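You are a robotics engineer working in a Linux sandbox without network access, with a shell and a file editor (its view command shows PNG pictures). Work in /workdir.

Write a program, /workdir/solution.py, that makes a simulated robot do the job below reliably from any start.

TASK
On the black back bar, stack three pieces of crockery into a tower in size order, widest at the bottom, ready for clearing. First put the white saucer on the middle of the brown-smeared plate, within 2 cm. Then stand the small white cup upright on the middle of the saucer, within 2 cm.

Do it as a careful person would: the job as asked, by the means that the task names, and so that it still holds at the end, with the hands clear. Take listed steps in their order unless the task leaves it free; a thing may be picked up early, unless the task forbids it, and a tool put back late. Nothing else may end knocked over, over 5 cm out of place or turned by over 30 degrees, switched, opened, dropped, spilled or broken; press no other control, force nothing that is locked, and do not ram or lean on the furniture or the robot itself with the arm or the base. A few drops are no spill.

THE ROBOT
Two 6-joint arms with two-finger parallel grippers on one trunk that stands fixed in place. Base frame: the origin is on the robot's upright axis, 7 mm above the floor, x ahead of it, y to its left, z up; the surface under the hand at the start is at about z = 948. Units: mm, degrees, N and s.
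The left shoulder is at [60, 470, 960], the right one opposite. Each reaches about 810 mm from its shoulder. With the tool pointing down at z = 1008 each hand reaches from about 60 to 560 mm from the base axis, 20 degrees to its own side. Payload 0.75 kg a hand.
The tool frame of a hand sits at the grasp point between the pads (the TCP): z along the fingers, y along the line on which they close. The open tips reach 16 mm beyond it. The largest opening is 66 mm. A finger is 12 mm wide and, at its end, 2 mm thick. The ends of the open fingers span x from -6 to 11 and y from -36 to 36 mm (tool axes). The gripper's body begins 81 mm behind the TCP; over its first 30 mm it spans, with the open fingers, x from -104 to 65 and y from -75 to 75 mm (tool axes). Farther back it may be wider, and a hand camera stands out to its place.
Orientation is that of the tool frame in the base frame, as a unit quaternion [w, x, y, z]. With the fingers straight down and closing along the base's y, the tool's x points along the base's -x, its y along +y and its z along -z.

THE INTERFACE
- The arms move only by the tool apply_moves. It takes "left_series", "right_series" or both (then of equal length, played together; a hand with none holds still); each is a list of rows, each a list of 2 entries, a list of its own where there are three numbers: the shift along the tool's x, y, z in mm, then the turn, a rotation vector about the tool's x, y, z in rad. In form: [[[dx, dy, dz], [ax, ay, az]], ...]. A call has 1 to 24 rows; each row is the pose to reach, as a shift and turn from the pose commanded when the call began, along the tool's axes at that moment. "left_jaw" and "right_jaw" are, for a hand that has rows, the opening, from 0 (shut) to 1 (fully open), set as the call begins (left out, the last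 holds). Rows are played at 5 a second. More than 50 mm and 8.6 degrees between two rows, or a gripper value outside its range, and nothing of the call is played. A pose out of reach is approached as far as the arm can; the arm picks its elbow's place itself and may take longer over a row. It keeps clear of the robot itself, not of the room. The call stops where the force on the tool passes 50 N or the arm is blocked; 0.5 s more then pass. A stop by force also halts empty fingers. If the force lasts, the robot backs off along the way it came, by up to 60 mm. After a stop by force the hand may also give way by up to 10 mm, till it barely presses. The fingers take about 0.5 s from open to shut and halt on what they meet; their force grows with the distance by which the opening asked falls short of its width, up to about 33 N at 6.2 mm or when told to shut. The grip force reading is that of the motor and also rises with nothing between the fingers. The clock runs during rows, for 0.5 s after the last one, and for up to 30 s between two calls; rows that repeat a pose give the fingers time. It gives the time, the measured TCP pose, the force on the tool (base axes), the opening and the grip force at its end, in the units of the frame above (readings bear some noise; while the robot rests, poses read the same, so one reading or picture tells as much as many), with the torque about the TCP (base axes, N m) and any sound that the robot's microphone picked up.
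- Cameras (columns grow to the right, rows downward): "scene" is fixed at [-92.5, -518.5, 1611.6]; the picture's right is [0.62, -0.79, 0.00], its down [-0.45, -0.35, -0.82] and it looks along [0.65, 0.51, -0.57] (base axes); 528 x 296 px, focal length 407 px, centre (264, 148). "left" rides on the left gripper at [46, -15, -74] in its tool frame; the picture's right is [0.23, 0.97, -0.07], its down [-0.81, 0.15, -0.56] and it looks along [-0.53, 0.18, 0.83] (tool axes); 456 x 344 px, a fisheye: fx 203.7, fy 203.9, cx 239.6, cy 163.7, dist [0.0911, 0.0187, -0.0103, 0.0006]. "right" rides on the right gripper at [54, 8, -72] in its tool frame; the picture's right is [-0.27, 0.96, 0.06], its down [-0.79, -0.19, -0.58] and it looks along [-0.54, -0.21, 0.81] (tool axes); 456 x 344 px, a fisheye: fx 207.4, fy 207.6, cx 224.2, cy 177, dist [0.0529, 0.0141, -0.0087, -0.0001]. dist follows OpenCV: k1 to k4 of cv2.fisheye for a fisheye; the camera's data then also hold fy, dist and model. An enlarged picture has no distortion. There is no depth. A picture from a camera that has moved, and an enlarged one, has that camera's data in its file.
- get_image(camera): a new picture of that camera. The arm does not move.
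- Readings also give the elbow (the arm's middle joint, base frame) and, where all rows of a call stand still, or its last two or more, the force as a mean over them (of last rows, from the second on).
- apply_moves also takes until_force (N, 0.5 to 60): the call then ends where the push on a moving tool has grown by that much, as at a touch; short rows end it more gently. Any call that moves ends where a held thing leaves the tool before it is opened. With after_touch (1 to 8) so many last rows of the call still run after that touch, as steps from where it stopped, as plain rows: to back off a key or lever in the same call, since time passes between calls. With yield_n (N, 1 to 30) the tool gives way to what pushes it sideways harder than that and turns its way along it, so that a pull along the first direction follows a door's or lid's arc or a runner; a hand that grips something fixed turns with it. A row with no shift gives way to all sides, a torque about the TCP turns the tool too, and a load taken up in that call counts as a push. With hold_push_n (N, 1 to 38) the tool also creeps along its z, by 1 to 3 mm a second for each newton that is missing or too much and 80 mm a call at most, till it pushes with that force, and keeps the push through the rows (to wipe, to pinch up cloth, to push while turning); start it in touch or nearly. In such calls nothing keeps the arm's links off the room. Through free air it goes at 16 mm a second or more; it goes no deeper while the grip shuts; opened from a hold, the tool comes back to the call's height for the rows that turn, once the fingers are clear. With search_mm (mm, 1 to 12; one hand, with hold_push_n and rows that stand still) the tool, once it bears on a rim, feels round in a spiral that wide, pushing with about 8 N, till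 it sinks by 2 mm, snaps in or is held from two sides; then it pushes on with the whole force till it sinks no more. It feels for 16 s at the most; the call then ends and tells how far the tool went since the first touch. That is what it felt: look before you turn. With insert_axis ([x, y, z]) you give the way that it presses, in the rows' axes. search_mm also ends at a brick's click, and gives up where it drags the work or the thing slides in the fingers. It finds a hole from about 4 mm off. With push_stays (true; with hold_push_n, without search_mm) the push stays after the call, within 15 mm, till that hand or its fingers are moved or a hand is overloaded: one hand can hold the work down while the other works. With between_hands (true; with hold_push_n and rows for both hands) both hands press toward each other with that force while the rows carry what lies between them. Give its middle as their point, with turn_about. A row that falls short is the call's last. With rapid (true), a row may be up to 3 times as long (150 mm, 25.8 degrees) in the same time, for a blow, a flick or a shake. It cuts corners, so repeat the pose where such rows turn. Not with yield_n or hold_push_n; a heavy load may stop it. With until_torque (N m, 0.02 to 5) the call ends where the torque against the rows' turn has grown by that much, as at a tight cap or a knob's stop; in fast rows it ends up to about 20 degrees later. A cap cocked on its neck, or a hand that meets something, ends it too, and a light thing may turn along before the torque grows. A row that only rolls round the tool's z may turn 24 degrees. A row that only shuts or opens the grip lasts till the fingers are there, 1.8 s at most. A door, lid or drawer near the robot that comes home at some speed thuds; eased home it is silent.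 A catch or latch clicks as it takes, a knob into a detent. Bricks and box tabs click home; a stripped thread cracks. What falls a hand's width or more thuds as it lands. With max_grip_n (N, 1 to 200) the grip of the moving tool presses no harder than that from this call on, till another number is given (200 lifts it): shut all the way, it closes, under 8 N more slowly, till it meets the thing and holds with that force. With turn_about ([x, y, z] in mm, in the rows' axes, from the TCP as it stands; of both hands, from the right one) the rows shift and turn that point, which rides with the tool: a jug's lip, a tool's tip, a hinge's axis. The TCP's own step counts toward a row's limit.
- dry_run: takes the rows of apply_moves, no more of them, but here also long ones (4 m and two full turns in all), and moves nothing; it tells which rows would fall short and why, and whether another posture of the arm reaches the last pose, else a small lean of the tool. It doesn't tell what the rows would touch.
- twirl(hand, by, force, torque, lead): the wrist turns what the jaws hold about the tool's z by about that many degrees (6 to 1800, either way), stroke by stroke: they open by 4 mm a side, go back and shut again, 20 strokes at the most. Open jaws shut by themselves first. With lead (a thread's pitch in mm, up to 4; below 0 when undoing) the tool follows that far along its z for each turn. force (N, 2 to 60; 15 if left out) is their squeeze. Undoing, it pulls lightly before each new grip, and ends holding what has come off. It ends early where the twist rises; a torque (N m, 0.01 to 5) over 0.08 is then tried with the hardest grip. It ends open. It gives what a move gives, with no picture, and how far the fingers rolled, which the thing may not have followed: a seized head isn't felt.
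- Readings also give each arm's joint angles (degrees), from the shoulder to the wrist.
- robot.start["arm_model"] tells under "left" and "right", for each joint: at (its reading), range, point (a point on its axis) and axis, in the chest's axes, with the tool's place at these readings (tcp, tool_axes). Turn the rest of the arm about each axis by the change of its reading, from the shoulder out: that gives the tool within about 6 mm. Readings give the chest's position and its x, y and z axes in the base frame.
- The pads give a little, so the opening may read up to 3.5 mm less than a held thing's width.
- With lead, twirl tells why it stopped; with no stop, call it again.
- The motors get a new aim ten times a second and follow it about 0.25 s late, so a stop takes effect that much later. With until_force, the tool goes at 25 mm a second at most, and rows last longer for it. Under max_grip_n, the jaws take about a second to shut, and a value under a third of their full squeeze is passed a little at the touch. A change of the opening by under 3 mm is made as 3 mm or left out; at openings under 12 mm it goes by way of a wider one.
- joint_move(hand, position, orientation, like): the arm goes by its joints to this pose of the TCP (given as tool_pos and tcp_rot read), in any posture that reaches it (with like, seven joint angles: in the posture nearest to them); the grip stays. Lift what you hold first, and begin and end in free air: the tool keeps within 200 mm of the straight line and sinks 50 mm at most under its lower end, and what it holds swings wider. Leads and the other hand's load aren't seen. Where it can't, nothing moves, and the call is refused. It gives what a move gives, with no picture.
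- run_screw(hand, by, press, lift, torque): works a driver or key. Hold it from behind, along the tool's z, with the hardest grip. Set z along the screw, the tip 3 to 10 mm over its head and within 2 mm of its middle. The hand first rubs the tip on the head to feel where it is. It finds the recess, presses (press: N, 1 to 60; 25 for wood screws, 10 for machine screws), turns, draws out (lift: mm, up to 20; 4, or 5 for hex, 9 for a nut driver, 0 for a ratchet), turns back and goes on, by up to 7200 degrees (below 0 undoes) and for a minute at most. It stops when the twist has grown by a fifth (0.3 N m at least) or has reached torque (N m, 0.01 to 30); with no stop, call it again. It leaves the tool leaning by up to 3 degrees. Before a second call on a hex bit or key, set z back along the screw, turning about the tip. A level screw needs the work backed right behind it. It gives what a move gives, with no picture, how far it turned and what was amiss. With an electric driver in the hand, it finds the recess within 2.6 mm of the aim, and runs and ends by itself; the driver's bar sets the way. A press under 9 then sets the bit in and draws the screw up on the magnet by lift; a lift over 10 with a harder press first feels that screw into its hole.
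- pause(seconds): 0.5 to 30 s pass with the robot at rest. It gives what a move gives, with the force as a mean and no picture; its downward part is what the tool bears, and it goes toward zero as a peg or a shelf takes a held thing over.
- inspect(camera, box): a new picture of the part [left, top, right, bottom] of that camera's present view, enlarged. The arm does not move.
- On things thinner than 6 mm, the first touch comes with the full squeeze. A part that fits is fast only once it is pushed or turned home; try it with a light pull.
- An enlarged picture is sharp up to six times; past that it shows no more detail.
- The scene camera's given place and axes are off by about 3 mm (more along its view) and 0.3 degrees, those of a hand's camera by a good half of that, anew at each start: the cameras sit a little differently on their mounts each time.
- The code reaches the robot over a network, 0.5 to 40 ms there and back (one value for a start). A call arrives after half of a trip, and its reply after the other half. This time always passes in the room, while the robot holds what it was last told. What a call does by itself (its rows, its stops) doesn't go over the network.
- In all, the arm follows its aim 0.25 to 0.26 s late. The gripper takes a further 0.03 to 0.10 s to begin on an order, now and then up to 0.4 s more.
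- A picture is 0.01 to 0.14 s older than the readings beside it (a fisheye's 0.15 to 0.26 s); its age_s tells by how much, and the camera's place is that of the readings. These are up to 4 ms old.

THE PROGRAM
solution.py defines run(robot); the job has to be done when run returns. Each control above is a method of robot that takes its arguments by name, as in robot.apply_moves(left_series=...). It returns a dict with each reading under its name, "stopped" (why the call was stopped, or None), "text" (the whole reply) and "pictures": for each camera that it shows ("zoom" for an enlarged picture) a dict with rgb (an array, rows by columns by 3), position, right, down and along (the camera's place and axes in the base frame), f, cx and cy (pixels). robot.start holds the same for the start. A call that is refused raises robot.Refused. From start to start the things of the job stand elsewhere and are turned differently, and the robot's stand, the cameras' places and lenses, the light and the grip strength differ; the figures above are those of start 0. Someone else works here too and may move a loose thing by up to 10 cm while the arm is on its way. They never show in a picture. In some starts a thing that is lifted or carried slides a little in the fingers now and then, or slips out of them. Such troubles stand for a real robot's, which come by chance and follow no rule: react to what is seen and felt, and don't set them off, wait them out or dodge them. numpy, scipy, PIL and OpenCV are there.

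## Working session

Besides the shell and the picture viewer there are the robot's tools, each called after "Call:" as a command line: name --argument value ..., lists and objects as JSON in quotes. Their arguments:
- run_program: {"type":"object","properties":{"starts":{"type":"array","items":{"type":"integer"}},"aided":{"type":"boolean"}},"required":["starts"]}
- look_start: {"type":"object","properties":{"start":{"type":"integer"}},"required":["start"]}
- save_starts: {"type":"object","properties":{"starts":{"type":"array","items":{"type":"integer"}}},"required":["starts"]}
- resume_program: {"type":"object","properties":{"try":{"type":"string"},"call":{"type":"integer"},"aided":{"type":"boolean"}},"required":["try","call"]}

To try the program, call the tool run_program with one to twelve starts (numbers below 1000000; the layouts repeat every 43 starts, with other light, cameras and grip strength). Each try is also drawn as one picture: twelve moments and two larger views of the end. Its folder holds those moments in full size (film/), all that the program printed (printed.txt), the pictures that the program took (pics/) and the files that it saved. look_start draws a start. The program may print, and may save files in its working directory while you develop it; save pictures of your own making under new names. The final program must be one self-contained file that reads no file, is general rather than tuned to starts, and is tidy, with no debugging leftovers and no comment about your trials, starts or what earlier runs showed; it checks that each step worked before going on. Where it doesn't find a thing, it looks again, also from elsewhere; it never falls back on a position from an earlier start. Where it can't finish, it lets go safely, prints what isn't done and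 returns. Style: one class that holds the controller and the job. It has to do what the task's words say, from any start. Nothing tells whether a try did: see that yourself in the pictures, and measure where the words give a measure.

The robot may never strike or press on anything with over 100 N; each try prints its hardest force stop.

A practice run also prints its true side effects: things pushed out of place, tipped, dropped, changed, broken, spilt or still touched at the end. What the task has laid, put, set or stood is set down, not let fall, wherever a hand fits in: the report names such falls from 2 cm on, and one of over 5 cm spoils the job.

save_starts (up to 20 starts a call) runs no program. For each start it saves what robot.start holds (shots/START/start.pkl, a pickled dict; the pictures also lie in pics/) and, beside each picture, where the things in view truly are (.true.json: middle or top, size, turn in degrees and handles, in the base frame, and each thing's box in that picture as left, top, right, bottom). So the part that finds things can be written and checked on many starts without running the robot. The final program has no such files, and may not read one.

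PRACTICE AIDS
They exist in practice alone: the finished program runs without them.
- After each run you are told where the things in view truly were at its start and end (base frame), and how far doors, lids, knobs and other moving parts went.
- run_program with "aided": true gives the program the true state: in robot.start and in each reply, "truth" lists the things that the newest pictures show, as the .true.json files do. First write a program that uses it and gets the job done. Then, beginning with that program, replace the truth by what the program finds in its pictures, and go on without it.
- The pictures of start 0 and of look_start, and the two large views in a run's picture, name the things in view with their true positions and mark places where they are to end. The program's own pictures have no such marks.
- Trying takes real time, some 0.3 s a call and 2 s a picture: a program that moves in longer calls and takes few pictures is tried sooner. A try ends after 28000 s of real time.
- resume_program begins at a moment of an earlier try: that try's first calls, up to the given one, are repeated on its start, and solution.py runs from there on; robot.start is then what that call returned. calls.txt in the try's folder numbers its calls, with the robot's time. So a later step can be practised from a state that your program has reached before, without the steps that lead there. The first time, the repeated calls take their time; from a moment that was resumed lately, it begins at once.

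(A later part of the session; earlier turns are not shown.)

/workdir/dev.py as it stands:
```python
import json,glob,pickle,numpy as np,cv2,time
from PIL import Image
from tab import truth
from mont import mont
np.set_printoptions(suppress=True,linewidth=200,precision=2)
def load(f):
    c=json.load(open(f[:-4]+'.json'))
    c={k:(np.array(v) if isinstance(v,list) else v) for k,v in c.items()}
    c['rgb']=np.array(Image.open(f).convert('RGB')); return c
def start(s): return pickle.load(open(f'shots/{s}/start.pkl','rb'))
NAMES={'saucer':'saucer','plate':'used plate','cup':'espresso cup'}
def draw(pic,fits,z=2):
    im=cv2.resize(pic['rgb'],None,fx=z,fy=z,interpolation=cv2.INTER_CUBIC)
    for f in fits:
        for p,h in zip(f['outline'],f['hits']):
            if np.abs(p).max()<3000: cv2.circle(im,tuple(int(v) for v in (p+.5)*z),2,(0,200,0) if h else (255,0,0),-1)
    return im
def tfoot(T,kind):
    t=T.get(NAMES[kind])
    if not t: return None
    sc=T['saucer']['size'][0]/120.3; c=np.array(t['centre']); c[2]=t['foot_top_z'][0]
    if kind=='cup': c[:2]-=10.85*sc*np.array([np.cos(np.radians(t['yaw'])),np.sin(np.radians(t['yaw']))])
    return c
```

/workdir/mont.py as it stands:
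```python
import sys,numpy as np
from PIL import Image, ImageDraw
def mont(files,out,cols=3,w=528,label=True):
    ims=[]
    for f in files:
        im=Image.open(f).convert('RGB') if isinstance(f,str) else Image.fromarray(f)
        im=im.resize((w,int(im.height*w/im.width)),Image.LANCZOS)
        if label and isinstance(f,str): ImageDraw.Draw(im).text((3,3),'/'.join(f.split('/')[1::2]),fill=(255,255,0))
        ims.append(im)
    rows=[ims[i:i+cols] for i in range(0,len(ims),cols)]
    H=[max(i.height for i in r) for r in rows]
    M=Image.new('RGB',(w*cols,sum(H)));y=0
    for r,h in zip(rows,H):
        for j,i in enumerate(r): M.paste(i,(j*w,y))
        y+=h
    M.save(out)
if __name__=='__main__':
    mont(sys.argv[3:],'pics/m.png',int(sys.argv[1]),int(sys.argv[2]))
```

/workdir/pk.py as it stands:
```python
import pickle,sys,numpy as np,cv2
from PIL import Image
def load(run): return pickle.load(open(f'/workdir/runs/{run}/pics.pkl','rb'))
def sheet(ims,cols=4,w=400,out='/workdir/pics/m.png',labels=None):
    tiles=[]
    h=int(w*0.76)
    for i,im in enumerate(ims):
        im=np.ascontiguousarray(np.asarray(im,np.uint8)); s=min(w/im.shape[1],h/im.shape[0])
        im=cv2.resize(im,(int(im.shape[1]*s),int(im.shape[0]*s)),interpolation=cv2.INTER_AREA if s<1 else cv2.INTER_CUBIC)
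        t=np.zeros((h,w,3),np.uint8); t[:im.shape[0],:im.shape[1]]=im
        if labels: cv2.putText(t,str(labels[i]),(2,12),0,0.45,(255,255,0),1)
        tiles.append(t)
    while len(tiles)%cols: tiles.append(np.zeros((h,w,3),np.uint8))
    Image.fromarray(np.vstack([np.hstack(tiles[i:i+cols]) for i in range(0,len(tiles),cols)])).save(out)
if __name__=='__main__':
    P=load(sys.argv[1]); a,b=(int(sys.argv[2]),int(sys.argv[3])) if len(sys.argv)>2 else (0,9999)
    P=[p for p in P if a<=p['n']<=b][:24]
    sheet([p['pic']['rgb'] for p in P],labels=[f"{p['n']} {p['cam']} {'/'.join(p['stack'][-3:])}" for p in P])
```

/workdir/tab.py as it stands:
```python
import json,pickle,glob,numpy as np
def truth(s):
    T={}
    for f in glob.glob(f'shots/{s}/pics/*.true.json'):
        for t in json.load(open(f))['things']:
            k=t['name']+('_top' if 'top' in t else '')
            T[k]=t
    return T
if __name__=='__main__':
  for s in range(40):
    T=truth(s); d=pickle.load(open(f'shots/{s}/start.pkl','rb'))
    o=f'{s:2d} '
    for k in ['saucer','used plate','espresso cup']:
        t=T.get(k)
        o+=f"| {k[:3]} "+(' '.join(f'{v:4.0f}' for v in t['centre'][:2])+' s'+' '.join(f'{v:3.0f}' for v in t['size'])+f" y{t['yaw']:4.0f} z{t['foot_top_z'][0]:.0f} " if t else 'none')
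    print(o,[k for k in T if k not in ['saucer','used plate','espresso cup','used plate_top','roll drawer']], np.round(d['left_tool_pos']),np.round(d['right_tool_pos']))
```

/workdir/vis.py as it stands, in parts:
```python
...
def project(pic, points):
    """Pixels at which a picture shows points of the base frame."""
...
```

View /workdir/pics/m.png

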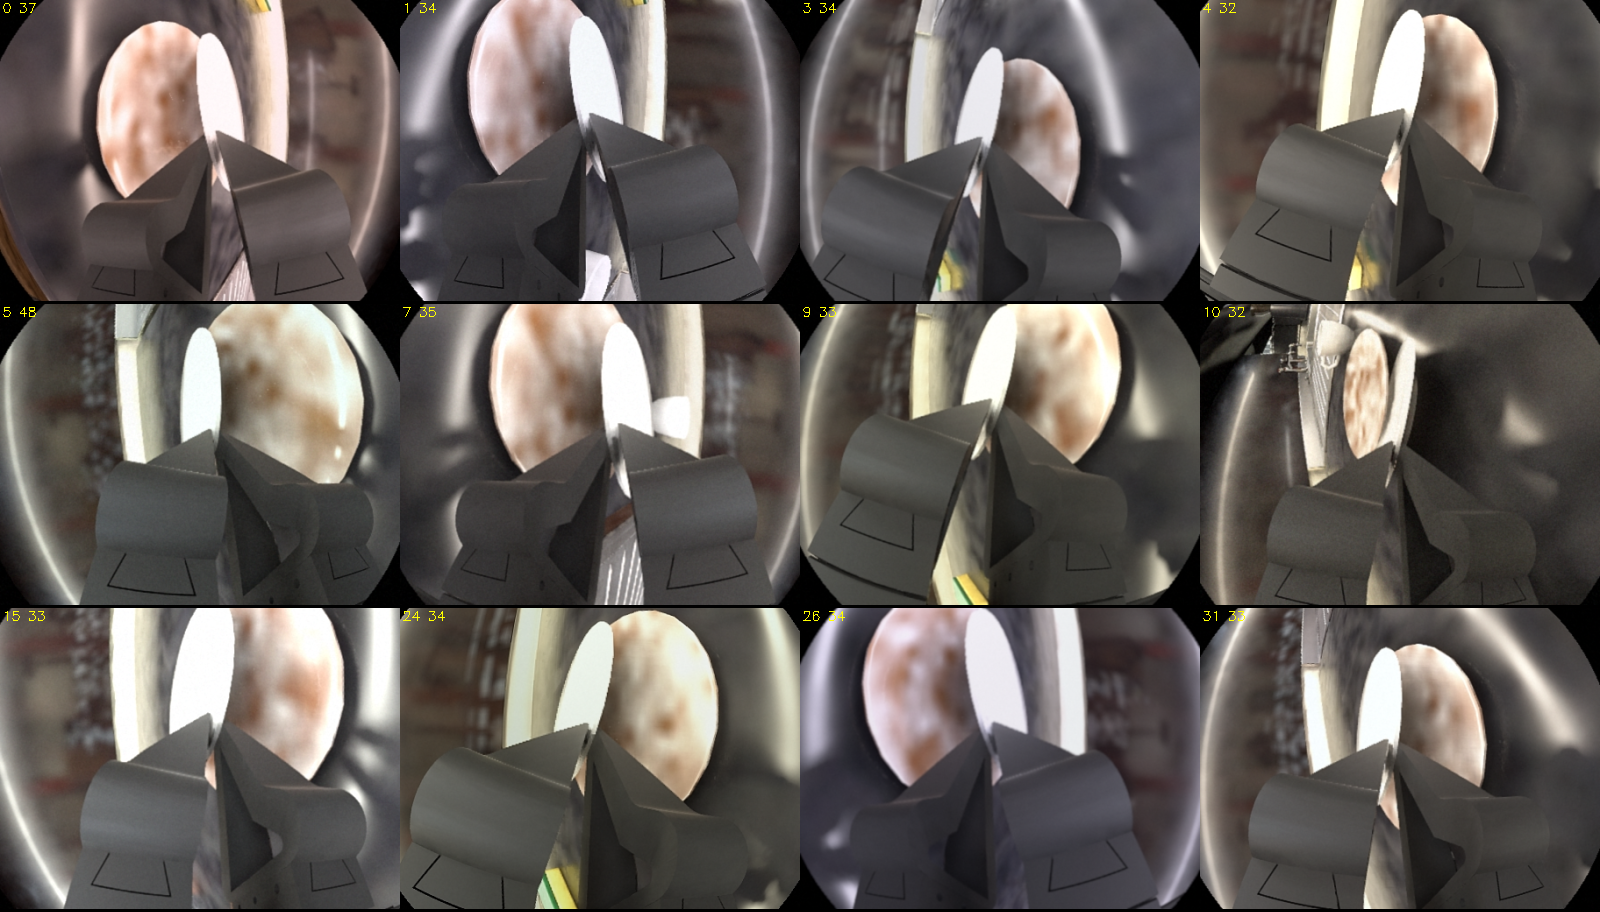

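```bash
cd /workdir && sed -n '/^20 touch/,/^33  mv/p' runs/010_start10/log.txt; grep -h TEXT runs/010_*/log.txt; sed -n 25,32p runs/010_start10/calls.txt | cut -c1-300; python3 pk.py 010_start10 15 35; for s in 0 1 3 4 5 7 9 15 24 26 31; do echo == $s; grep -E 'hold|touch' runs/010_start$s/log.txt | cut -c1-60 | tr '\n' ';'; done
```

```text
20 touch 3.3130692196006066
21  mv l [339. 345. 951.  53. -91. -40.] e [-1.   0.7 -1.1] q [ 69.  52. -25.] F [ -0.   0. -11.] w 22.3
22  mv l [342. 340. 951.  53. -91. -40.] e [ 0.3  1.4 -1.1] q [ 70.  52. -25.] F [-12.  -0.   0.] w 22.3
23    TRUE saucer [361.0, 276.0, 930.0] 0 166.0
23  mv l [345. 335. 951.  53. -91. -40.] e [ 0.6 -0.1 -1.3] q [ 70.  52. -25.] F [-12.   3.  -1.] w 22.3
24    TRUE saucer [362.0, 271.0, 930.0] 1 166.0
24  mv l [348. 330. 952.  53. -91. -40.] e [-0.3  0.1 -0.4] q [ 70.  51. -24.] F [-11.   3.  -1.] w 22.3
25    TRUE saucer [364.0, 266.0, 934.0] 6 164.0
25  jaws 0 5.8
26    TRUE saucer [364.0, 267.0, 940.0] 18 165.0
26  mv l [347. 331. 969.  60. -91. -40.] e [ 1.3 -0.3  1.6] q [ 77.  56. -31.] F [10. -1. -2.] w 3.0
27    TRUE saucer [363.0, 267.0, 961.0] 13 165.0
27  mv l [346. 334. 985.  66. -91. -40.] e [ 1.4 -1.4  0.6] q [ 81.  62. -35.] F [12.  1. -1.] w 3.0
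28 hold [ 2.2 -1.2 66. ] [ 0.07 -0.97 -0.23]
29    TRUE saucer [447.0, 9.0, 947.0] 22 161.0
29    TRUE used plate [507.0, -109.0, 931.0] 0 -114.0
30    TRUE saucer [473.0, -56.0, 945.0] 23 163.0
30    TRUE used plate [524.0, -157.0, 932.0] 1 -131.0
30  mv l [465.  10. 990.  66. -91. -22.] e [ -2.    1.1 -10.7] q [ 88.  28. -11.] F [-12.  13.  -1.] w 3.2
31 hold [ 2.2 -1.2 66. ] [ 0.07 -0.97 -0.23]
32 track plate [ 538.7 -154.7  925.7] [ 1.3 -0.2] sup 0.93
33    TRUE saucer [523.0, -140.0, 945.0] 24 162.0
33    TRUE espresso cup [500.0, -329.0, 951.0] 0 20.0
33    TRUE used plate [546.0, -242.0, 932.0] 1 -157.0
34    TRUE saucer [536.0, -161.0, 945.0] 24 161.0
34    TRUE espresso cup [494.0, -341.0, 951.0] 0 22.0
34    TRUE used plate [554.0, -264.0, 932.0] 1 -166.0
34  mv l [524. -98. 989.  62. -91. -22.] e [ 1.3  2.  -7.2] q [45. 37. 39.] F [-24.  21.  -3.] w 2.8
35 track plate [ 564.9 -264.7  929.6] [1.2 0.3] sup 0.86
36    TRUE saucer [509.0, -202.0, 944.0] 22 159.0
36    TRUE espresso cup [473.0, -367.0, 951.0] 0 18.0
36    TRUE used plate [545.0, -306.0, 933.0] 2 -160.0
36  mv l [ 553. -206.  984.   63.  -91.  -22.] e [-52.1  70.2  -5.3] q [41. 40. 44.] F [-20.  21.   0.] w 2.8
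37    TRUE saucer [508.0, -202.0, 944.0] 23 158.0
37  mv l [ 554. -210.  982.   62.  -91.  -22.] e [-53.5  73.8  -2.6] q [40. 41. 45.] F [-14.  15.  -0.] w 2.8
38    TRUE saucer [508.0, -202.0, 944.0] 22 158.0
38    TRUE espresso cup [472.0, -368.0, 951.0] 0 18.0
38    TRUE used plate [545.0, -307.0, 933.0] 2 -160.0
38  mv l [ 554. -210.  980.   62.  -91.  -22.] e [-53.7  73.6  -0.9] q [39. 42. 46.] F [-2.  4.  3.] w 2.8
39    TRUE saucer [509.0, -204.0, 940.0] 17 158.0
39    TRUE espresso cup [472.0, -368.0, 951.0] 0 17.0
39  mv l [ 554. -210.  978.   62.  -91.  -22.] e [-53.7  73.5  -6.5] q [40. 41. 45.] F [ 14. -14.  -5.] w 2.8
40    TRUE saucer [510.0, -203.0, 950.0] 25 159.0
40    TRUE used plate [546.0, -308.0, 934.0] 3 -161.0
40  mv l [ 554. -210.  976.   62.  -91.  -22.] e [-51.8  71.7  11.3] q [40. 41. 45.] F [-9.  7. -8.] w 3.0
40 touch 19.33472279258683
41    TRUE saucer [510.0, -201.0, 943.0] 22 160.0
41    TRUE used plate [546.0, -308.0, 931.0] 0 -161.0
41  jaws 24 24.2
42    TRUE saucer [509.0, -196.0, 930.0] 0 158.0
42    TRUE used plate [551.0, -313.0, 933.0] 3 -164.0
42  mv l [ 552. -208.  969.   52.  -92.  -22.] e [-64.5  88.1   6.4] q [29. 50. 54.] F [ 10. -10.  -6.] w 23.9
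43  mv l [ 546. -188.  971.   52.  -92.  -22.] e [-54.4  71.7   2.2] q [28. 51. 55.] F [-23.  24.  -3.] w 23.9
44  mv l [ 544. -179. 1000.   52.  -92.  -22.] e [-53.7  70.7  10. ] q [27. 54. 57.] F [ 24. -26.   2.] w 23.9
45 track plate [ 556.2 -313.9  935. ] [ 2.5 -0.4] sup 0.83
47  mv l [ 543. -231. 1058.   44.  -93.  -22.] e [-101.2  144.3    4.8] q [20. 66. 64.] F [ 1.  0. -8.] w 23.9
48 track plate [ 550.1 -313.7  930.8] [ 3.1 -1. ] sup 0.83
51  mv l [ 270.  470. 1130.    0.    0.    0.] e [1.9 0.1 4.2] q [  0. 105.   0.] F [ 1. -1. -8.] w 65.8
52  mv r [ 242. -365. 1130.    0.    0.    0.] e [-3.7 -0.7 -1.5] q [  0. 105.   0.] F [-1.  1. -3.] w 66.0
55 PLAN cup {'effort': 58.8, 'hand': 'right', 'tilt': 50.0, 'take': -40, 'put': -22} level 924.4 scale 0.984 handle 129.9999832806566 {'plate': array([ 548., -310.,  924.]), 'saucer': array([ 550., -314.,  931.]), 'cup': array([ 458., -369.,  924.])}
56  mv r [ 370. -341. 1073.   38.   -0.  -40.] e [-1.9 -0.5 -2.5] q [-34.  66.  67.] F [-4. -5.  1.] w 66.0
57 track cup [ 462.4 -374.   926.5] [-1.1 -0.5] sup 0.9
58  mv r [ 400. -351. 1021.   46.    1.  -40.] e [-0.3 -0.6  0.4] q [-50.  55.  86.] F [-1.  1.  6.] w 66.0
59 track cup [ 463.3 -372.1  926. ] [-2.5 -0.8] sup 0.89
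60  mv r [ 410. -353.  975.   49.    2.  -40.] e [0.9 2.  0. ] q [-61.  49. 103.] F [0. 1. 7.] w 66.0
61 track cup [ 462.1 -371.6  925.4] [-2.7 -0.7] sup 0.9
62  mv r [ 424. -357.  959.   52.    2.  -40.] e [ 0.3 -0.2 -1.3] q [-70.  47. 112.] F [0. 1. 6.] w 66.0
63    TRUE used plate [553.0, -314.0, 933.0] 2 -165.0
63  mv r [ 451. -367.  956.   52.    2.  -40.] e [ 1.7 -0.5  1. ] q [-70.  46. 112.] F [-10.  -5.   0.] w 66.0
64    TRUE used plate [554.0, -315.0, 933.0] 2 -166.0
64  mv r [ 458. -371.  962.   52.    2.  -40.] e [-0.1 -0.6 -1.9] q [-68.  46. 108.] F [-9. -8.  0.] w 66.0
65    TRUE espresso cup [470.0, -371.0, 951.0] 0 17.0
65    TRUE used plate [554.0, -316.0, 933.0] 2 -166.0
65  jaws 0 58.2
66    TRUE espresso cup [466.0, -369.0, 974.0] 10 19.0
66  mv r [ 456. -371.  997.   52.    3.  -40.] e [-0.2  1.  -3.6] q [-62.  49. 100.] F [  2.  -0. -10.] w 60.3
67    TRUE espresso cup [481.0, -307.0, 979.0] 8 44.0
67  mv r [ 472. -310.  997.   52.    1.  -22.] e [ 0.9 -2.2  0.2] q [-65.  29.  85.] F [-11.  -6.  -1.] w 60.0
68 track plate [ 556.1 -315.8  925.6] [ 0.1 -3.2] sup 0.65
69    TRUE espresso cup [560.0, -312.0, 975.0] 11 43.0
69  mv r [ 554. -319.  993.   49.    5.  -22.] e [ 1.1  0.5 -1.4] q [-49.  30.  70.] F [-14.  -6.  -3.] w 58.7
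71    TRUE espresso cup [558.0, -315.0, 966.0] 11 42.0
71  mv r [ 554. -319.  985.   49.    5.  -22.] e [-1.5 -2.6 -2. ] q [-52.  30.  74.] F [1. 1. 6.] w 58.7
72    TRUE espresso cup [558.0, -314.0, 965.0] 11 43.0
72  mv r [ 554. -319.  983.   49.    5.  -22.] e [-0.7 -1.9 -0.8] q [-52.  30.  74.] F [-13.  -6.  -2.] w 58.7
73    TRUE espresso cup [559.0, -313.0, 963.0] 11 43.0
73  mv r [ 554. -319.  981.   49.    5.  -22.] e [ 0.3 -1.6 -0.9] q [-52.  29.  74.] F [-10.  -4.   2.] w 58.7
74    TRUE espresso cup [559.0, -312.0, 961.0] 11 43.0
74  mv r [ 554. -319.  979.   49.    5.  -22.] e [ 0.3 -0.8 -1. ] q [-53.  29.  75.] F [2. 1. 7.] w 58.7
75  mv r [ 554. -318.  977.   49.    5.  -22.] e [ 0.4 -0.7  0.9] q [-53.  28.  76.] F [2. 1. 5.] w 58.7
76    TRUE saucer [509.0, -196.0, 936.0] 10 158.0
76    TRUE espresso cup [559.0, -312.0, 960.0] 11 43.0
76    TRUE used plate [554.0, -316.0, 931.0] 0 -166.0
76  mv r [ 554. -318.  975.   49.    5.  -22.] e [ 0.5 -0.5  1.6] q [-54.  28.  76.] F [1. 2. 8.] w 58.7
77    TRUE espresso cup [560.0, -312.0, 960.0] 11 43.0
77  mv r [ 554. -318.  973.   49.    5.  -22.] e [ 1.1 -0.7  3.4] q [-55.  28.  77.] F [ 2.  0. 10.] w 58.7
77 touch 15.386865268358406
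78    TRUE saucer [508.0, -194.0, 930.0] 0 158.0
78    TRUE espresso cup [558.0, -312.0, 959.0] 2 44.0
78    TRUE used plate [555.0, -316.0, 932.0] 2 -166.0
78  jaws 66.0 66.0
79    TRUE espresso cup [559.0, -312.0, 959.0] 2 44.0
79    TRUE used plate [555.0, -317.0, 932.0] 2 -166.0
79  mv r [ 506. -317.  985.   50.    5.  -22.] e [-0.9  0.8  0.8] q [-59.  28.  82.] F [12.  9. -2.] w 66.0
80  mv r [ 479. -316. 1031.   48.    5.  -22.] e [ 1.  -0.5  0.7] q [-43.  35.  65.] F [ 2.  1. -8.] w 66.0
83  mv r [ 454. -316. 1063.   40.    5.  -22.] e [-1.   0.9  0.1] q [-27.  47.  49.] F [ 1.  0. -7.] w 66.0
86  mv r [ 270. -470. 1130.    0.    0.    0.] e [ 2.1  0.9 -1.4] q [  0. 104.   0.] F [ 2.  1. -8.] w 66.0
25 29.3 s apply_moves
26 31.8 s apply_moves
27 33.5 s apply_moves
28 33.5 s get_image
29 38.0 s apply_moves
30 39.8 s apply_moves
31 39.8 s get_image
32 39.8 s get_image
== 0
25 touch 2.0806894637656796;33 hold [-1.9 -0.6 64.6] [ 0.03  0.97 -0.22];36 hold [-2.  -1.3 65.5] [ 0.03  0.98 -0.22];45 touch 7.7584923855320085;94 touch 18.298175779325447;== 1
22 touch 1.0489361644011979;30 hold [-3.5  3.4 62.1] [ 0.07  0.97 -0.24];33 hold [-3.3  3.2 60.8] [ 0.07  0.97 -0.23];42 touch 8.63695929829396;76 touch 18.811017551323857;== 3
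23 touch 0.5502187613773231;31 hold [ 1.  -0.7 58.8] [ 0.03 -0.97 -0.22];33 hold [ 1.  -0.1 60.1] [ 0.04 -0.98 -0.21];59 touch -0.8042468338094295;67 hold [-0.3  2.2 55.8] [ 0.03  0.97 -0.24];69 hold [ 4.7  3.1 57.3] [-0.01  0.97 -0.26];78 touch 6.39133324191414;131 touch 19.877939784475757;== 4
21 touch 3.8172052796611524;29 hold [-1.7 -2.2 61.3] [-0.03 -0.97 -0.25];31 hold [-2.  -2.1 61. ] [-0.03 -0.97 -0.25];40 touch 6.160011520234434;77 touch 13.65553017353534;== 5
37 touch 3.0555878360997895;45 hold [ 1.4  0.7 66. ] [-0.03 -0.98 -0.18];47 hold [ 2.1  1.1 68.4] [-0.05 -0.98 -0.17];65 touch 9.104426357340344;== 7
23 touch -0.1882061972247584;31 hold [-3.4  4.3 62.4] [ 0.03  0.97 -0.25];34 hold [-2.9  3.4 61.6] [ 0.03  0.97 -0.23];== 9
22 touch 1.8878587262601059;30 hold [-1.  -1.3 60.9] [ 0.02 -0.97 -0.24];32 hold [-0.9 -1.  61.1] [ 0.02 -0.97 -0.23];50 touch 7.339626434786624;74 touch 5.547060540729262;82 hold [ 1.7  1.6 61.7] [-0.04  0.97 -0.22];84 hold [ 1.3  1.4 62.5] [-0.04  0.97 -0.22];93 touch 5.780487967836393;132 touch 12.189398747946143;== 15
22 touch 1.7527218338274224;30 hold [ 0.8 -2.  64.2] [ 0.06 -0.97 -0.24];32 hold [ 1.2 -1.9 63.7] [ 0.07 -0.97 -0.24];41 touch 5.957535106512296;75 touch 26.26452115106929;== 24
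23 touch -0.9831838936829627;31 hold [ 1.2 -0.6 59.2] [ 0.01 -0.98 -0.21];33 hold [ 1.2 -0.7 59.9] [ 0.01 -0.98 -0.21];42 touch 5.661630186720913;80 touch 14.842632527885826;== 26
22 touch 0.007889731519526322;30 hold [ 4.8  4.1 68.1] [-0.01  0.97 -0.24];33 hold [ 4.7  3.  68.5] [-0.01  0.98 -0.22];40 touch 13.917121000671386;== 31
22 touch 1.0415300520202209;30 hold [-4.7 -0.2 65.1] [ 0.05 -0.97 -0.22];32 hold [-5.   0.8 65. ] [ 0.04 -0.98 -0.21];41 touch 5.7881973879621;73 touch 22.603046617506152;
```

View /workdir/pics/m.png

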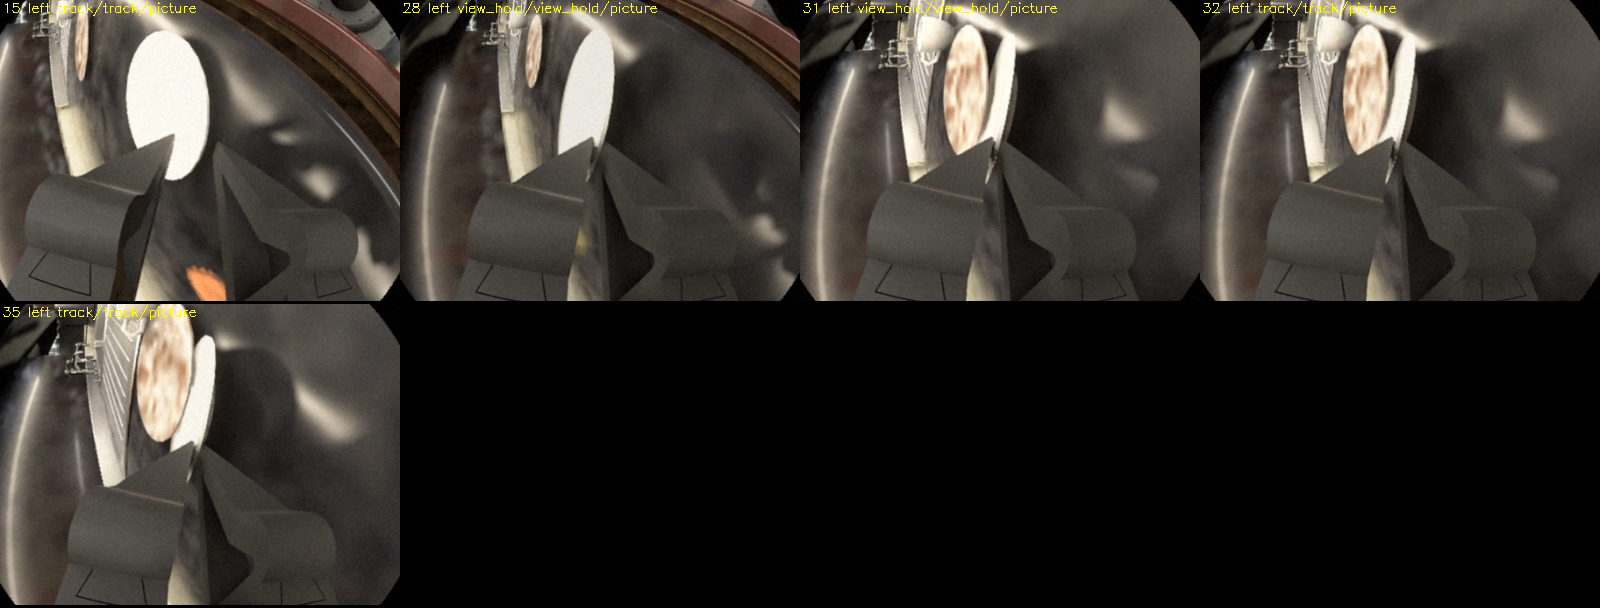

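```bash
cd /workdir && cat > t6.py <<'E'
import pk,glob,sys
ims=[];lab=[]
for s in [0,1,4,15,24]:
    A=pk.load(f'010_start{s}')
    P=[p for p in A if 'put_saucer' in p['stack']][-3:]
    n=P[-1]['n']
    P+= [p for p in A if p['n']>n and p['zoom']][:1]
    for p in P: ims.append(p['pic']['rgb']); lab.append(f"{s} {p['n']}")
pk.sheet(ims,labels=lab,w=360)
ims=[];lab=[]
for s in [0,1,4,15,24]:
    A=pk.load(f'010_start{s}')
    P=[p for p in A if 'put_cup' in p['stack']]
    P=[P[0],P[-3],P[-1],A[-1]]
    for p in P: ims.append(p['pic']['rgb']); lab.append(f"{s} {p['n']}")
pk.sheet(ims,labels=lab,w=360,out='pics/m2.png')
E
python3 t6.py
```

```text
(no output)
```

View /workdir/pics/m.png

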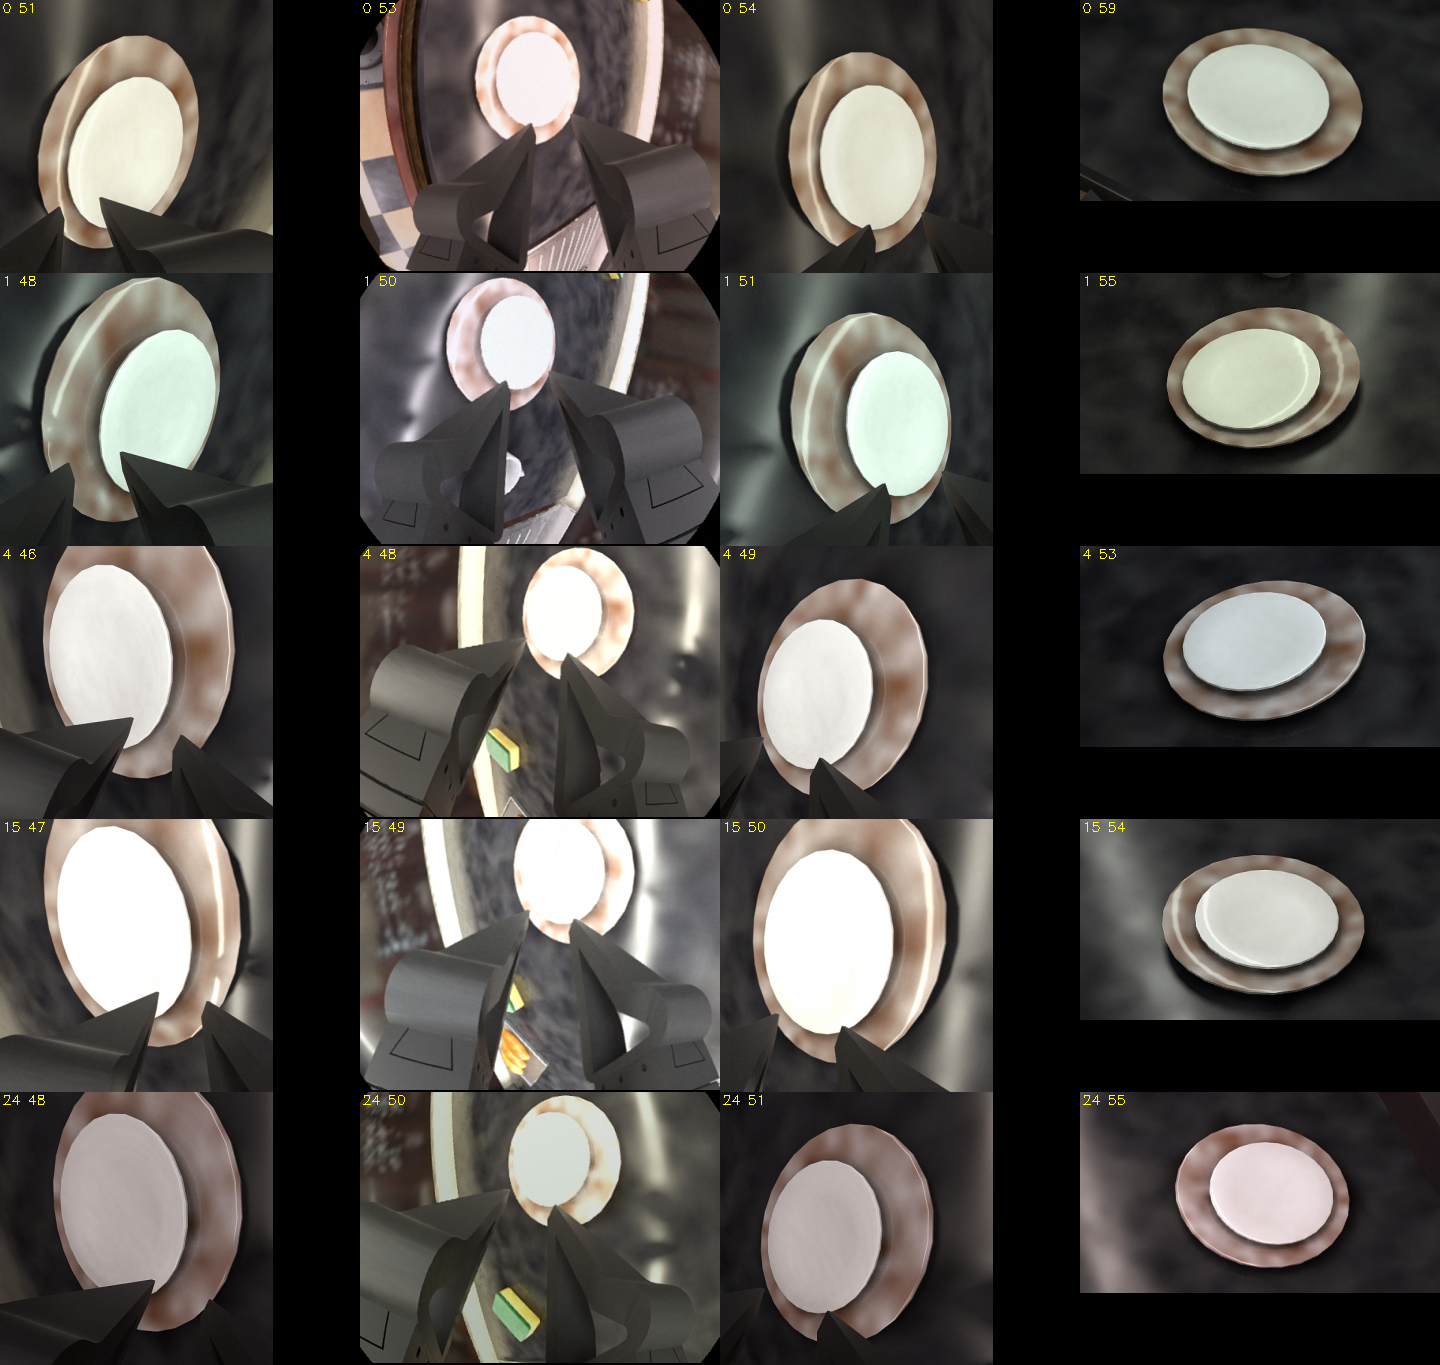

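View /workdir/pics/m2.png

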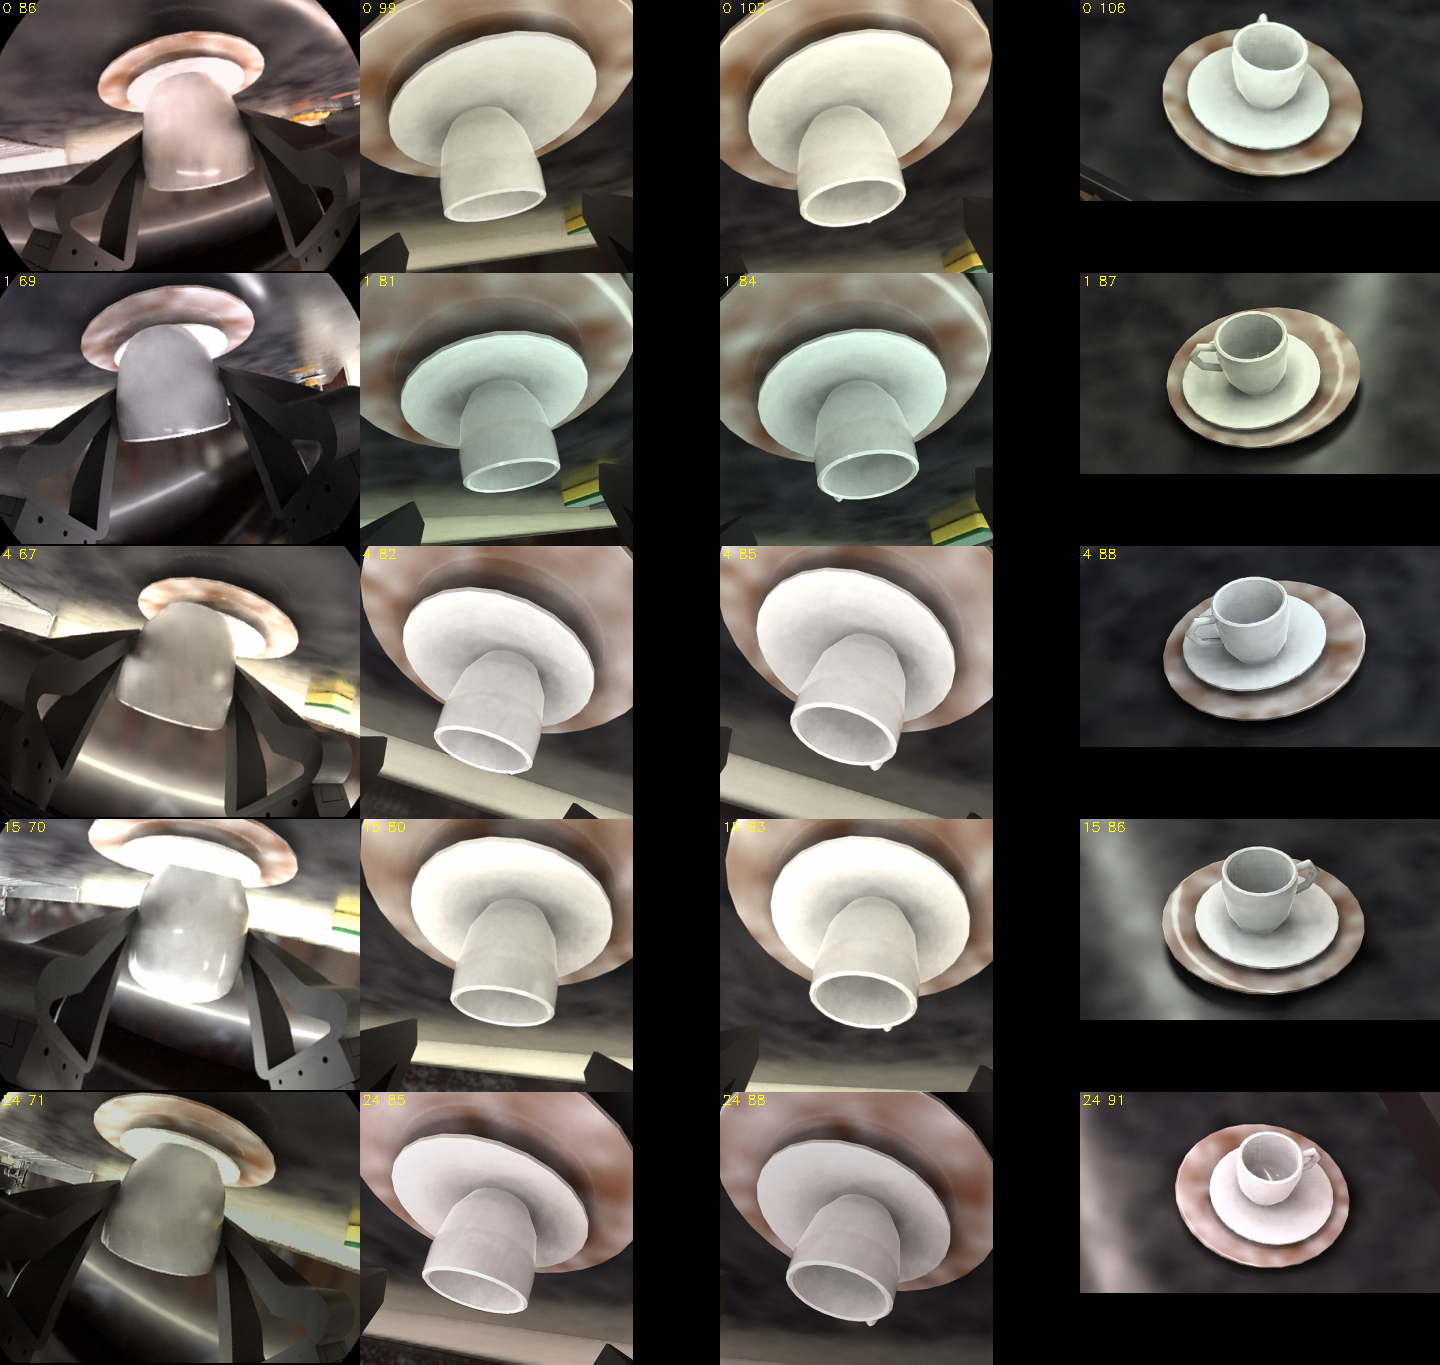

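```bash
cd /workdir && for s in 0 1 4 15 24; do echo == $s $(grep -m1 'TRUE used' runs/010_start$s/log.txt); grep -B3 -A6 'jaws 24' runs/010_start$s/log.txt | grep -E 'TRUE|mv' | cut -c1-100 | grep -v 'mv.* 6[0-9]\.  *-\?[89]'; done; for s in 0 1 3 4 9 15 24; do echo == $s; sed -n '/PLAN cup/,$p' runs/010_start$s/log.txt | grep -E 'TRUE esp|jaws|touch|PRINT' | sed 's/ *TRUE espresso cup//; s/\.0//g' | cut -c1-34| tr '\n' ';'; done
```

```text
== 0 0 TRUE used plate [470.0, -234.0, 956.0] 0 145.0
46    TRUE saucer [473.0, -233.0, 968.0] 10 -63.0
47    TRUE saucer [472.0, -233.0, 965.0] 5 -63.0
47  mv r [ 423. -258.  981.   26.   89.    0.] e [ 1.5 -0.8  0.8] q [ 0. 44. 89.] F [-12.  -8.  -5.]
48    TRUE saucer [451.0, -244.0, 966.0] 6 -64.0
48  mv r [ 405. -268.  984.   26.   89.    0.] e [-1.3 -0.  -0.1] q [-0. 44. 89.] F [13.  8.  0.] w 
49    TRUE saucer [467.0, -232.0, 962.0] 0 -65.0
49  mv r [ 398. -272. 1014.   26.   89.    0.] e [ 1.7  0.1 -0.8] q [-0. 49. 90.] F [ -0.   0. -10.]
== 1 0 TRUE used plate [521.0, -93.0, 935.0] 0 -133.0
43    TRUE saucer [526.0, -89.0, 946.0] 8 108.0
44    TRUE saucer [531.0, -85.0, 941.0] 0 107.0
44  mv r [ 481. -120.  962.   29.   84.    0.] e [ 0.6 -0.2  0.7] q [-0. 44. 84.] F [-13. -11.  -3.]
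45  mv r [ 465. -133.  963.   29.   84.    0.] e [1.3 0.9 0. ] q [-0. 42. 84.] F [14. 13. -0.] w 24.
46  mv r [ 456. -139.  994.   29.   84.    0.] e [-0.9  0.9  1.1] q [-0. 48. 84.] F [ 2.  0. -8.] w 
49  mv r [ 453. -142. 1048.   44.   87.    0.] e [ 0.4 -0.5  3.4] q [ 0. 33. 87.] F [12. 11.  2.] w 
== 4 0 TRUE used plate [655.0, 149.0, 868.0] 0 -99.0
41    TRUE saucer [658.0, 148.0, 877.0] 6 45.0
42    TRUE saucer [663.0, 147.0, 874.0] 2 43.0
42  mv l [623. 178. 891.  28. -91.   0.] e [-0.4 -0.4 -0.6] q [ 0. 47. 91.] F [-20.   9.  -1.] w 23.
43    TRUE saucer [663.0, 147.0, 873.0] 0 43.0
43    TRUE used plate [654.0, 149.0, 868.0] 0 -99.0
43  mv l [604. 188. 892.  28. -91.   0.] e [ 0.9 -0.4 -1.1] q [ 0. 44. 91.] F [ 21. -13.  -3.] w 23.
44  mv l [596. 192. 922.  28. -91.   0.] e [ 0.9 -0.3 -1.8] q [ 0. 47. 91.] F [ 17. -10.  -3.] w 23.
== 15 0 TRUE used plate [526.0, 230.0, 947.0] 0 74.0
42    TRUE saucer [527.0, 229.0, 957.0] 7 -33.0
43    TRUE saucer [529.0, 228.0, 954.0] 3 -34.0
43  mv l [482. 258. 971.  29. -93.   0.] e [-0.5  0.1  1.1] q [ 0. 40. 93.] F [-14.   6.  -4.] w 24.
44    TRUE saucer [529.0, 229.0, 953.0] 0 -34.0
44  mv l [463. 268. 972.  29. -93.   0.] e [ 0.6 -0.3 -1.1] q [ 0. 38. 93.] F [13. -8.  1.] w 24.0
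45  mv l [ 454.  273. 1003.   29.  -93.    0.] e [ 0.4 -0.1 -1.5] q [ 0. 44. 93.] F [  1.  -1. -10.]
== 24 0 TRUE used plate [588.0, 102.0, 856.0] 0 -8.0
43    TRUE saucer [591.0, 99.0, 866.0] 9 90.0
44    TRUE saucer [595.0, 98.0, 862.0] 0 88.0
44  mv l [549. 135. 888.  31. -94.   0.] e [-1.5 -1.2  1.1] q [ 0. 36. 94.] F [-17.  11.  -1.] w 23.
45  mv l [532. 147. 888.  31. -94.   0.] e [ 0.3 -0.7  1.2] q [-0. 33. 94.] F [ 17. -10.  -2.] w 23.
46  mv l [523. 154. 923.  31. -94.   0.] e [-0.8 -0.7  1.1] q [ 0. 37. 94.] F [ 16. -12.  -3.] w 23.
49  mv l [520. 152. 975.  46. -92.   0.] e [ 1.9 -0.1  3.5] q [ 0. 22. 92.] F [ 14. -11.  -1.] w 23.
== 0
64 [690, -449, 976] 0 10;65 PRINT setback: the cup has been;82 [691, -452, 976] 0 11;82  jaws 0 59;83 [690, -451, 1009] 0 11;84 [464, -287, 1017] 0 33;85 [415, -254, 1016] 1 40;87 [483, -227, 1005] 3 39;89 [485, -227, 997] 2 39;90 [484, -228, 995] 3 39;91 [483, -228, 993] 3 39;92 [483, -228, 991] 3 39;93 [484, -228, 991] 3 39;94 [484, -228, 991] 2 39;94 touch 18.298175779325447;95 [483, -228, 990] 0 38;95  jaws 66 65.9;== 1
66 [531, -251, 955] 0 -9;66  jaws 0 58.8;67 [530, -250, 989] 0 -8;68 [482, -135, 992] 1 5;70 [536, -86, 978] 2 6;72 [536, -86, 971] 2 6;73 [537, -85, 970] 2 6;74 [537, -86, 969] 1 6;75 [537, -85, 969] 0 6;76 touch 18.811017551323857;77  jaws 66 66;== 3
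102 [479, -166, 869] 0 -12;103 PRINT setback: the cup has bee;104 [489, -165, 869] 0 -12;122 [491, -167, 870] 0 -11;122  jaws 0 53.4;123 [489, -164, 905] 1 -11;124 [376, 35, 908] 1 11;126 [418, 97, 894] 3 11;128 [418, 96, 886] 3 11;129 [419, 100, 889] 3 11;130 [419, 99, 888] 3 11;131 [418, 98, 887] 3 11;131 touch 19.877939784475757;132 [416, 96, 882] 0 10;132  jaws 66 65.9;== 4
64 [505, -48, 886] 0 8;64  jaws 0 53.6;65 [505, -48, 919] 0 8;66 [583, 141, 925] 1 25;68 [666, 159, 912] 2 30;70 [667, 160, 907] 2 30;71 [667, 160, 904] 2 30;72 [668, 161, 905] 2 30;73 [668, 160, 905] 2 30;74 [668, 160, 900] 2 31;75 [668, 159, 900] 2 30;77 touch 13.65553017353534;78 [668, 159, 899] 0 30;78  jaws 66 65.5;== 9
117  jaws 0 54.2;118 [432, -76, 929] 1 21;119 [400, 203, 944] 1 23;120 [394, 245, 943] 2 24;122 [456, 209, 935] 2 25;124 [458, 207, 929] 2 25;125 [457, 207, 927] 2 25;126 [457, 207, 926] 2 25;127 [457, 207, 923] 2 25;128 [457, 207, 922] 2 25;129 [457, 207, 919] 2 25;130 [457, 208, 918] 2 25;131 [458, 208, 917] 2 25;132 [459, 208, 917] 1 25;132 touch 12.189398747946143;133 [458, 208, 917] 0 26;133  jaws 66 66;== 15
66 [531, -114, 967] 0 -19;66  jaws 0 56.4;67 [529, -113, 986] 17 -23;68 [492, 160, 998] 16 -8;69 [480, 259, 1001] 16 1;71 [541, 228, 990] 18 1;73 [539, 229, 983] 18 1;74 [540, 228, 982] 18 1;75 [541, 227, 982] 18 1;75 touch 26.26452115106929;76 [534, 234, 981] 0 4;76  jaws 66 66;== 24
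67 [526, -152, 875] 0 -17;67  jaws 0 54.4;68 [529, -147, 906] 1 -17;69 [544, 121, 909] 1 0;70 [545, 136, 909] 1 1;72 [601, 104, 905] 1 2;74 [600, 104, 896] 1 1;75 [599, 104, 894] 2 1;76 [601, 104, 893] 1 2;77 [601, 104, 890] 1 2;78 [601, 104, 889] 1 2;79 [601, 104, 888] 1 2;80 touch 14.842632527885826;81 [601, 104, 887] 0 2;81  jaws 66 66.1;
```

```bash
cd /workdir && cat > t7.py <<'E'
from dev import *
from vis import *
import pk,re
def toolpose(s,hand,pic):
    d=start(s); p0=d['pictures'][hand]; w,x,y,z=d[hand+'_tcp_rot']; R=Rotation.from_quat([x,y,z,w]).as_matrix()
    C=lambda p:np.array([p['right'],p['down'],p['along']]).T
    M=R.T@C(p0); t=R.T@(np.array(p0['position'])-d[hand+'_tool_pos'])
    R2=C(pic)@M.T; return np.array(pic['position'])-R2@t,R2
FINGER=np.array([[x,y,z] for z,xs,ys in ((17,(-6,4),(-1,3)),(-38,(-20,20),(-1,27)),(-62,(-20,22),(-1,35))) for x in xs for y in ys],float)
if __name__=='__main__':
  ims=[]
  for s,key,w in [(0,'put_saucer',3),(4,'put_saucer',3),(1,'put_saucer',3),(9,'put_saucer',3),(0,'take_saucer',22),(4,'take_saucer',22),(0,'take_cup',66),(4,'take_cup',66)]:
    p=[p for p in pk.load(f'010_start{s}') if key in p['stack']][0]; pic=p['pic']; t,R=toolpose(s,p['cam'],pic)
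    im=pic['rgb'].copy()
    for side in (1,-1):
        F=(FINGER+[0,w/2,0])*[1,side,1]
        h=cv2.convexHull(project(pic,t+F@R.T).astype(np.int32)); cv2.polylines(im,[h],True,(255,0,0))
    ims.append(im)
  pk.sheet(ims)
E
python3 t7.py
```

```text
(no output)
```

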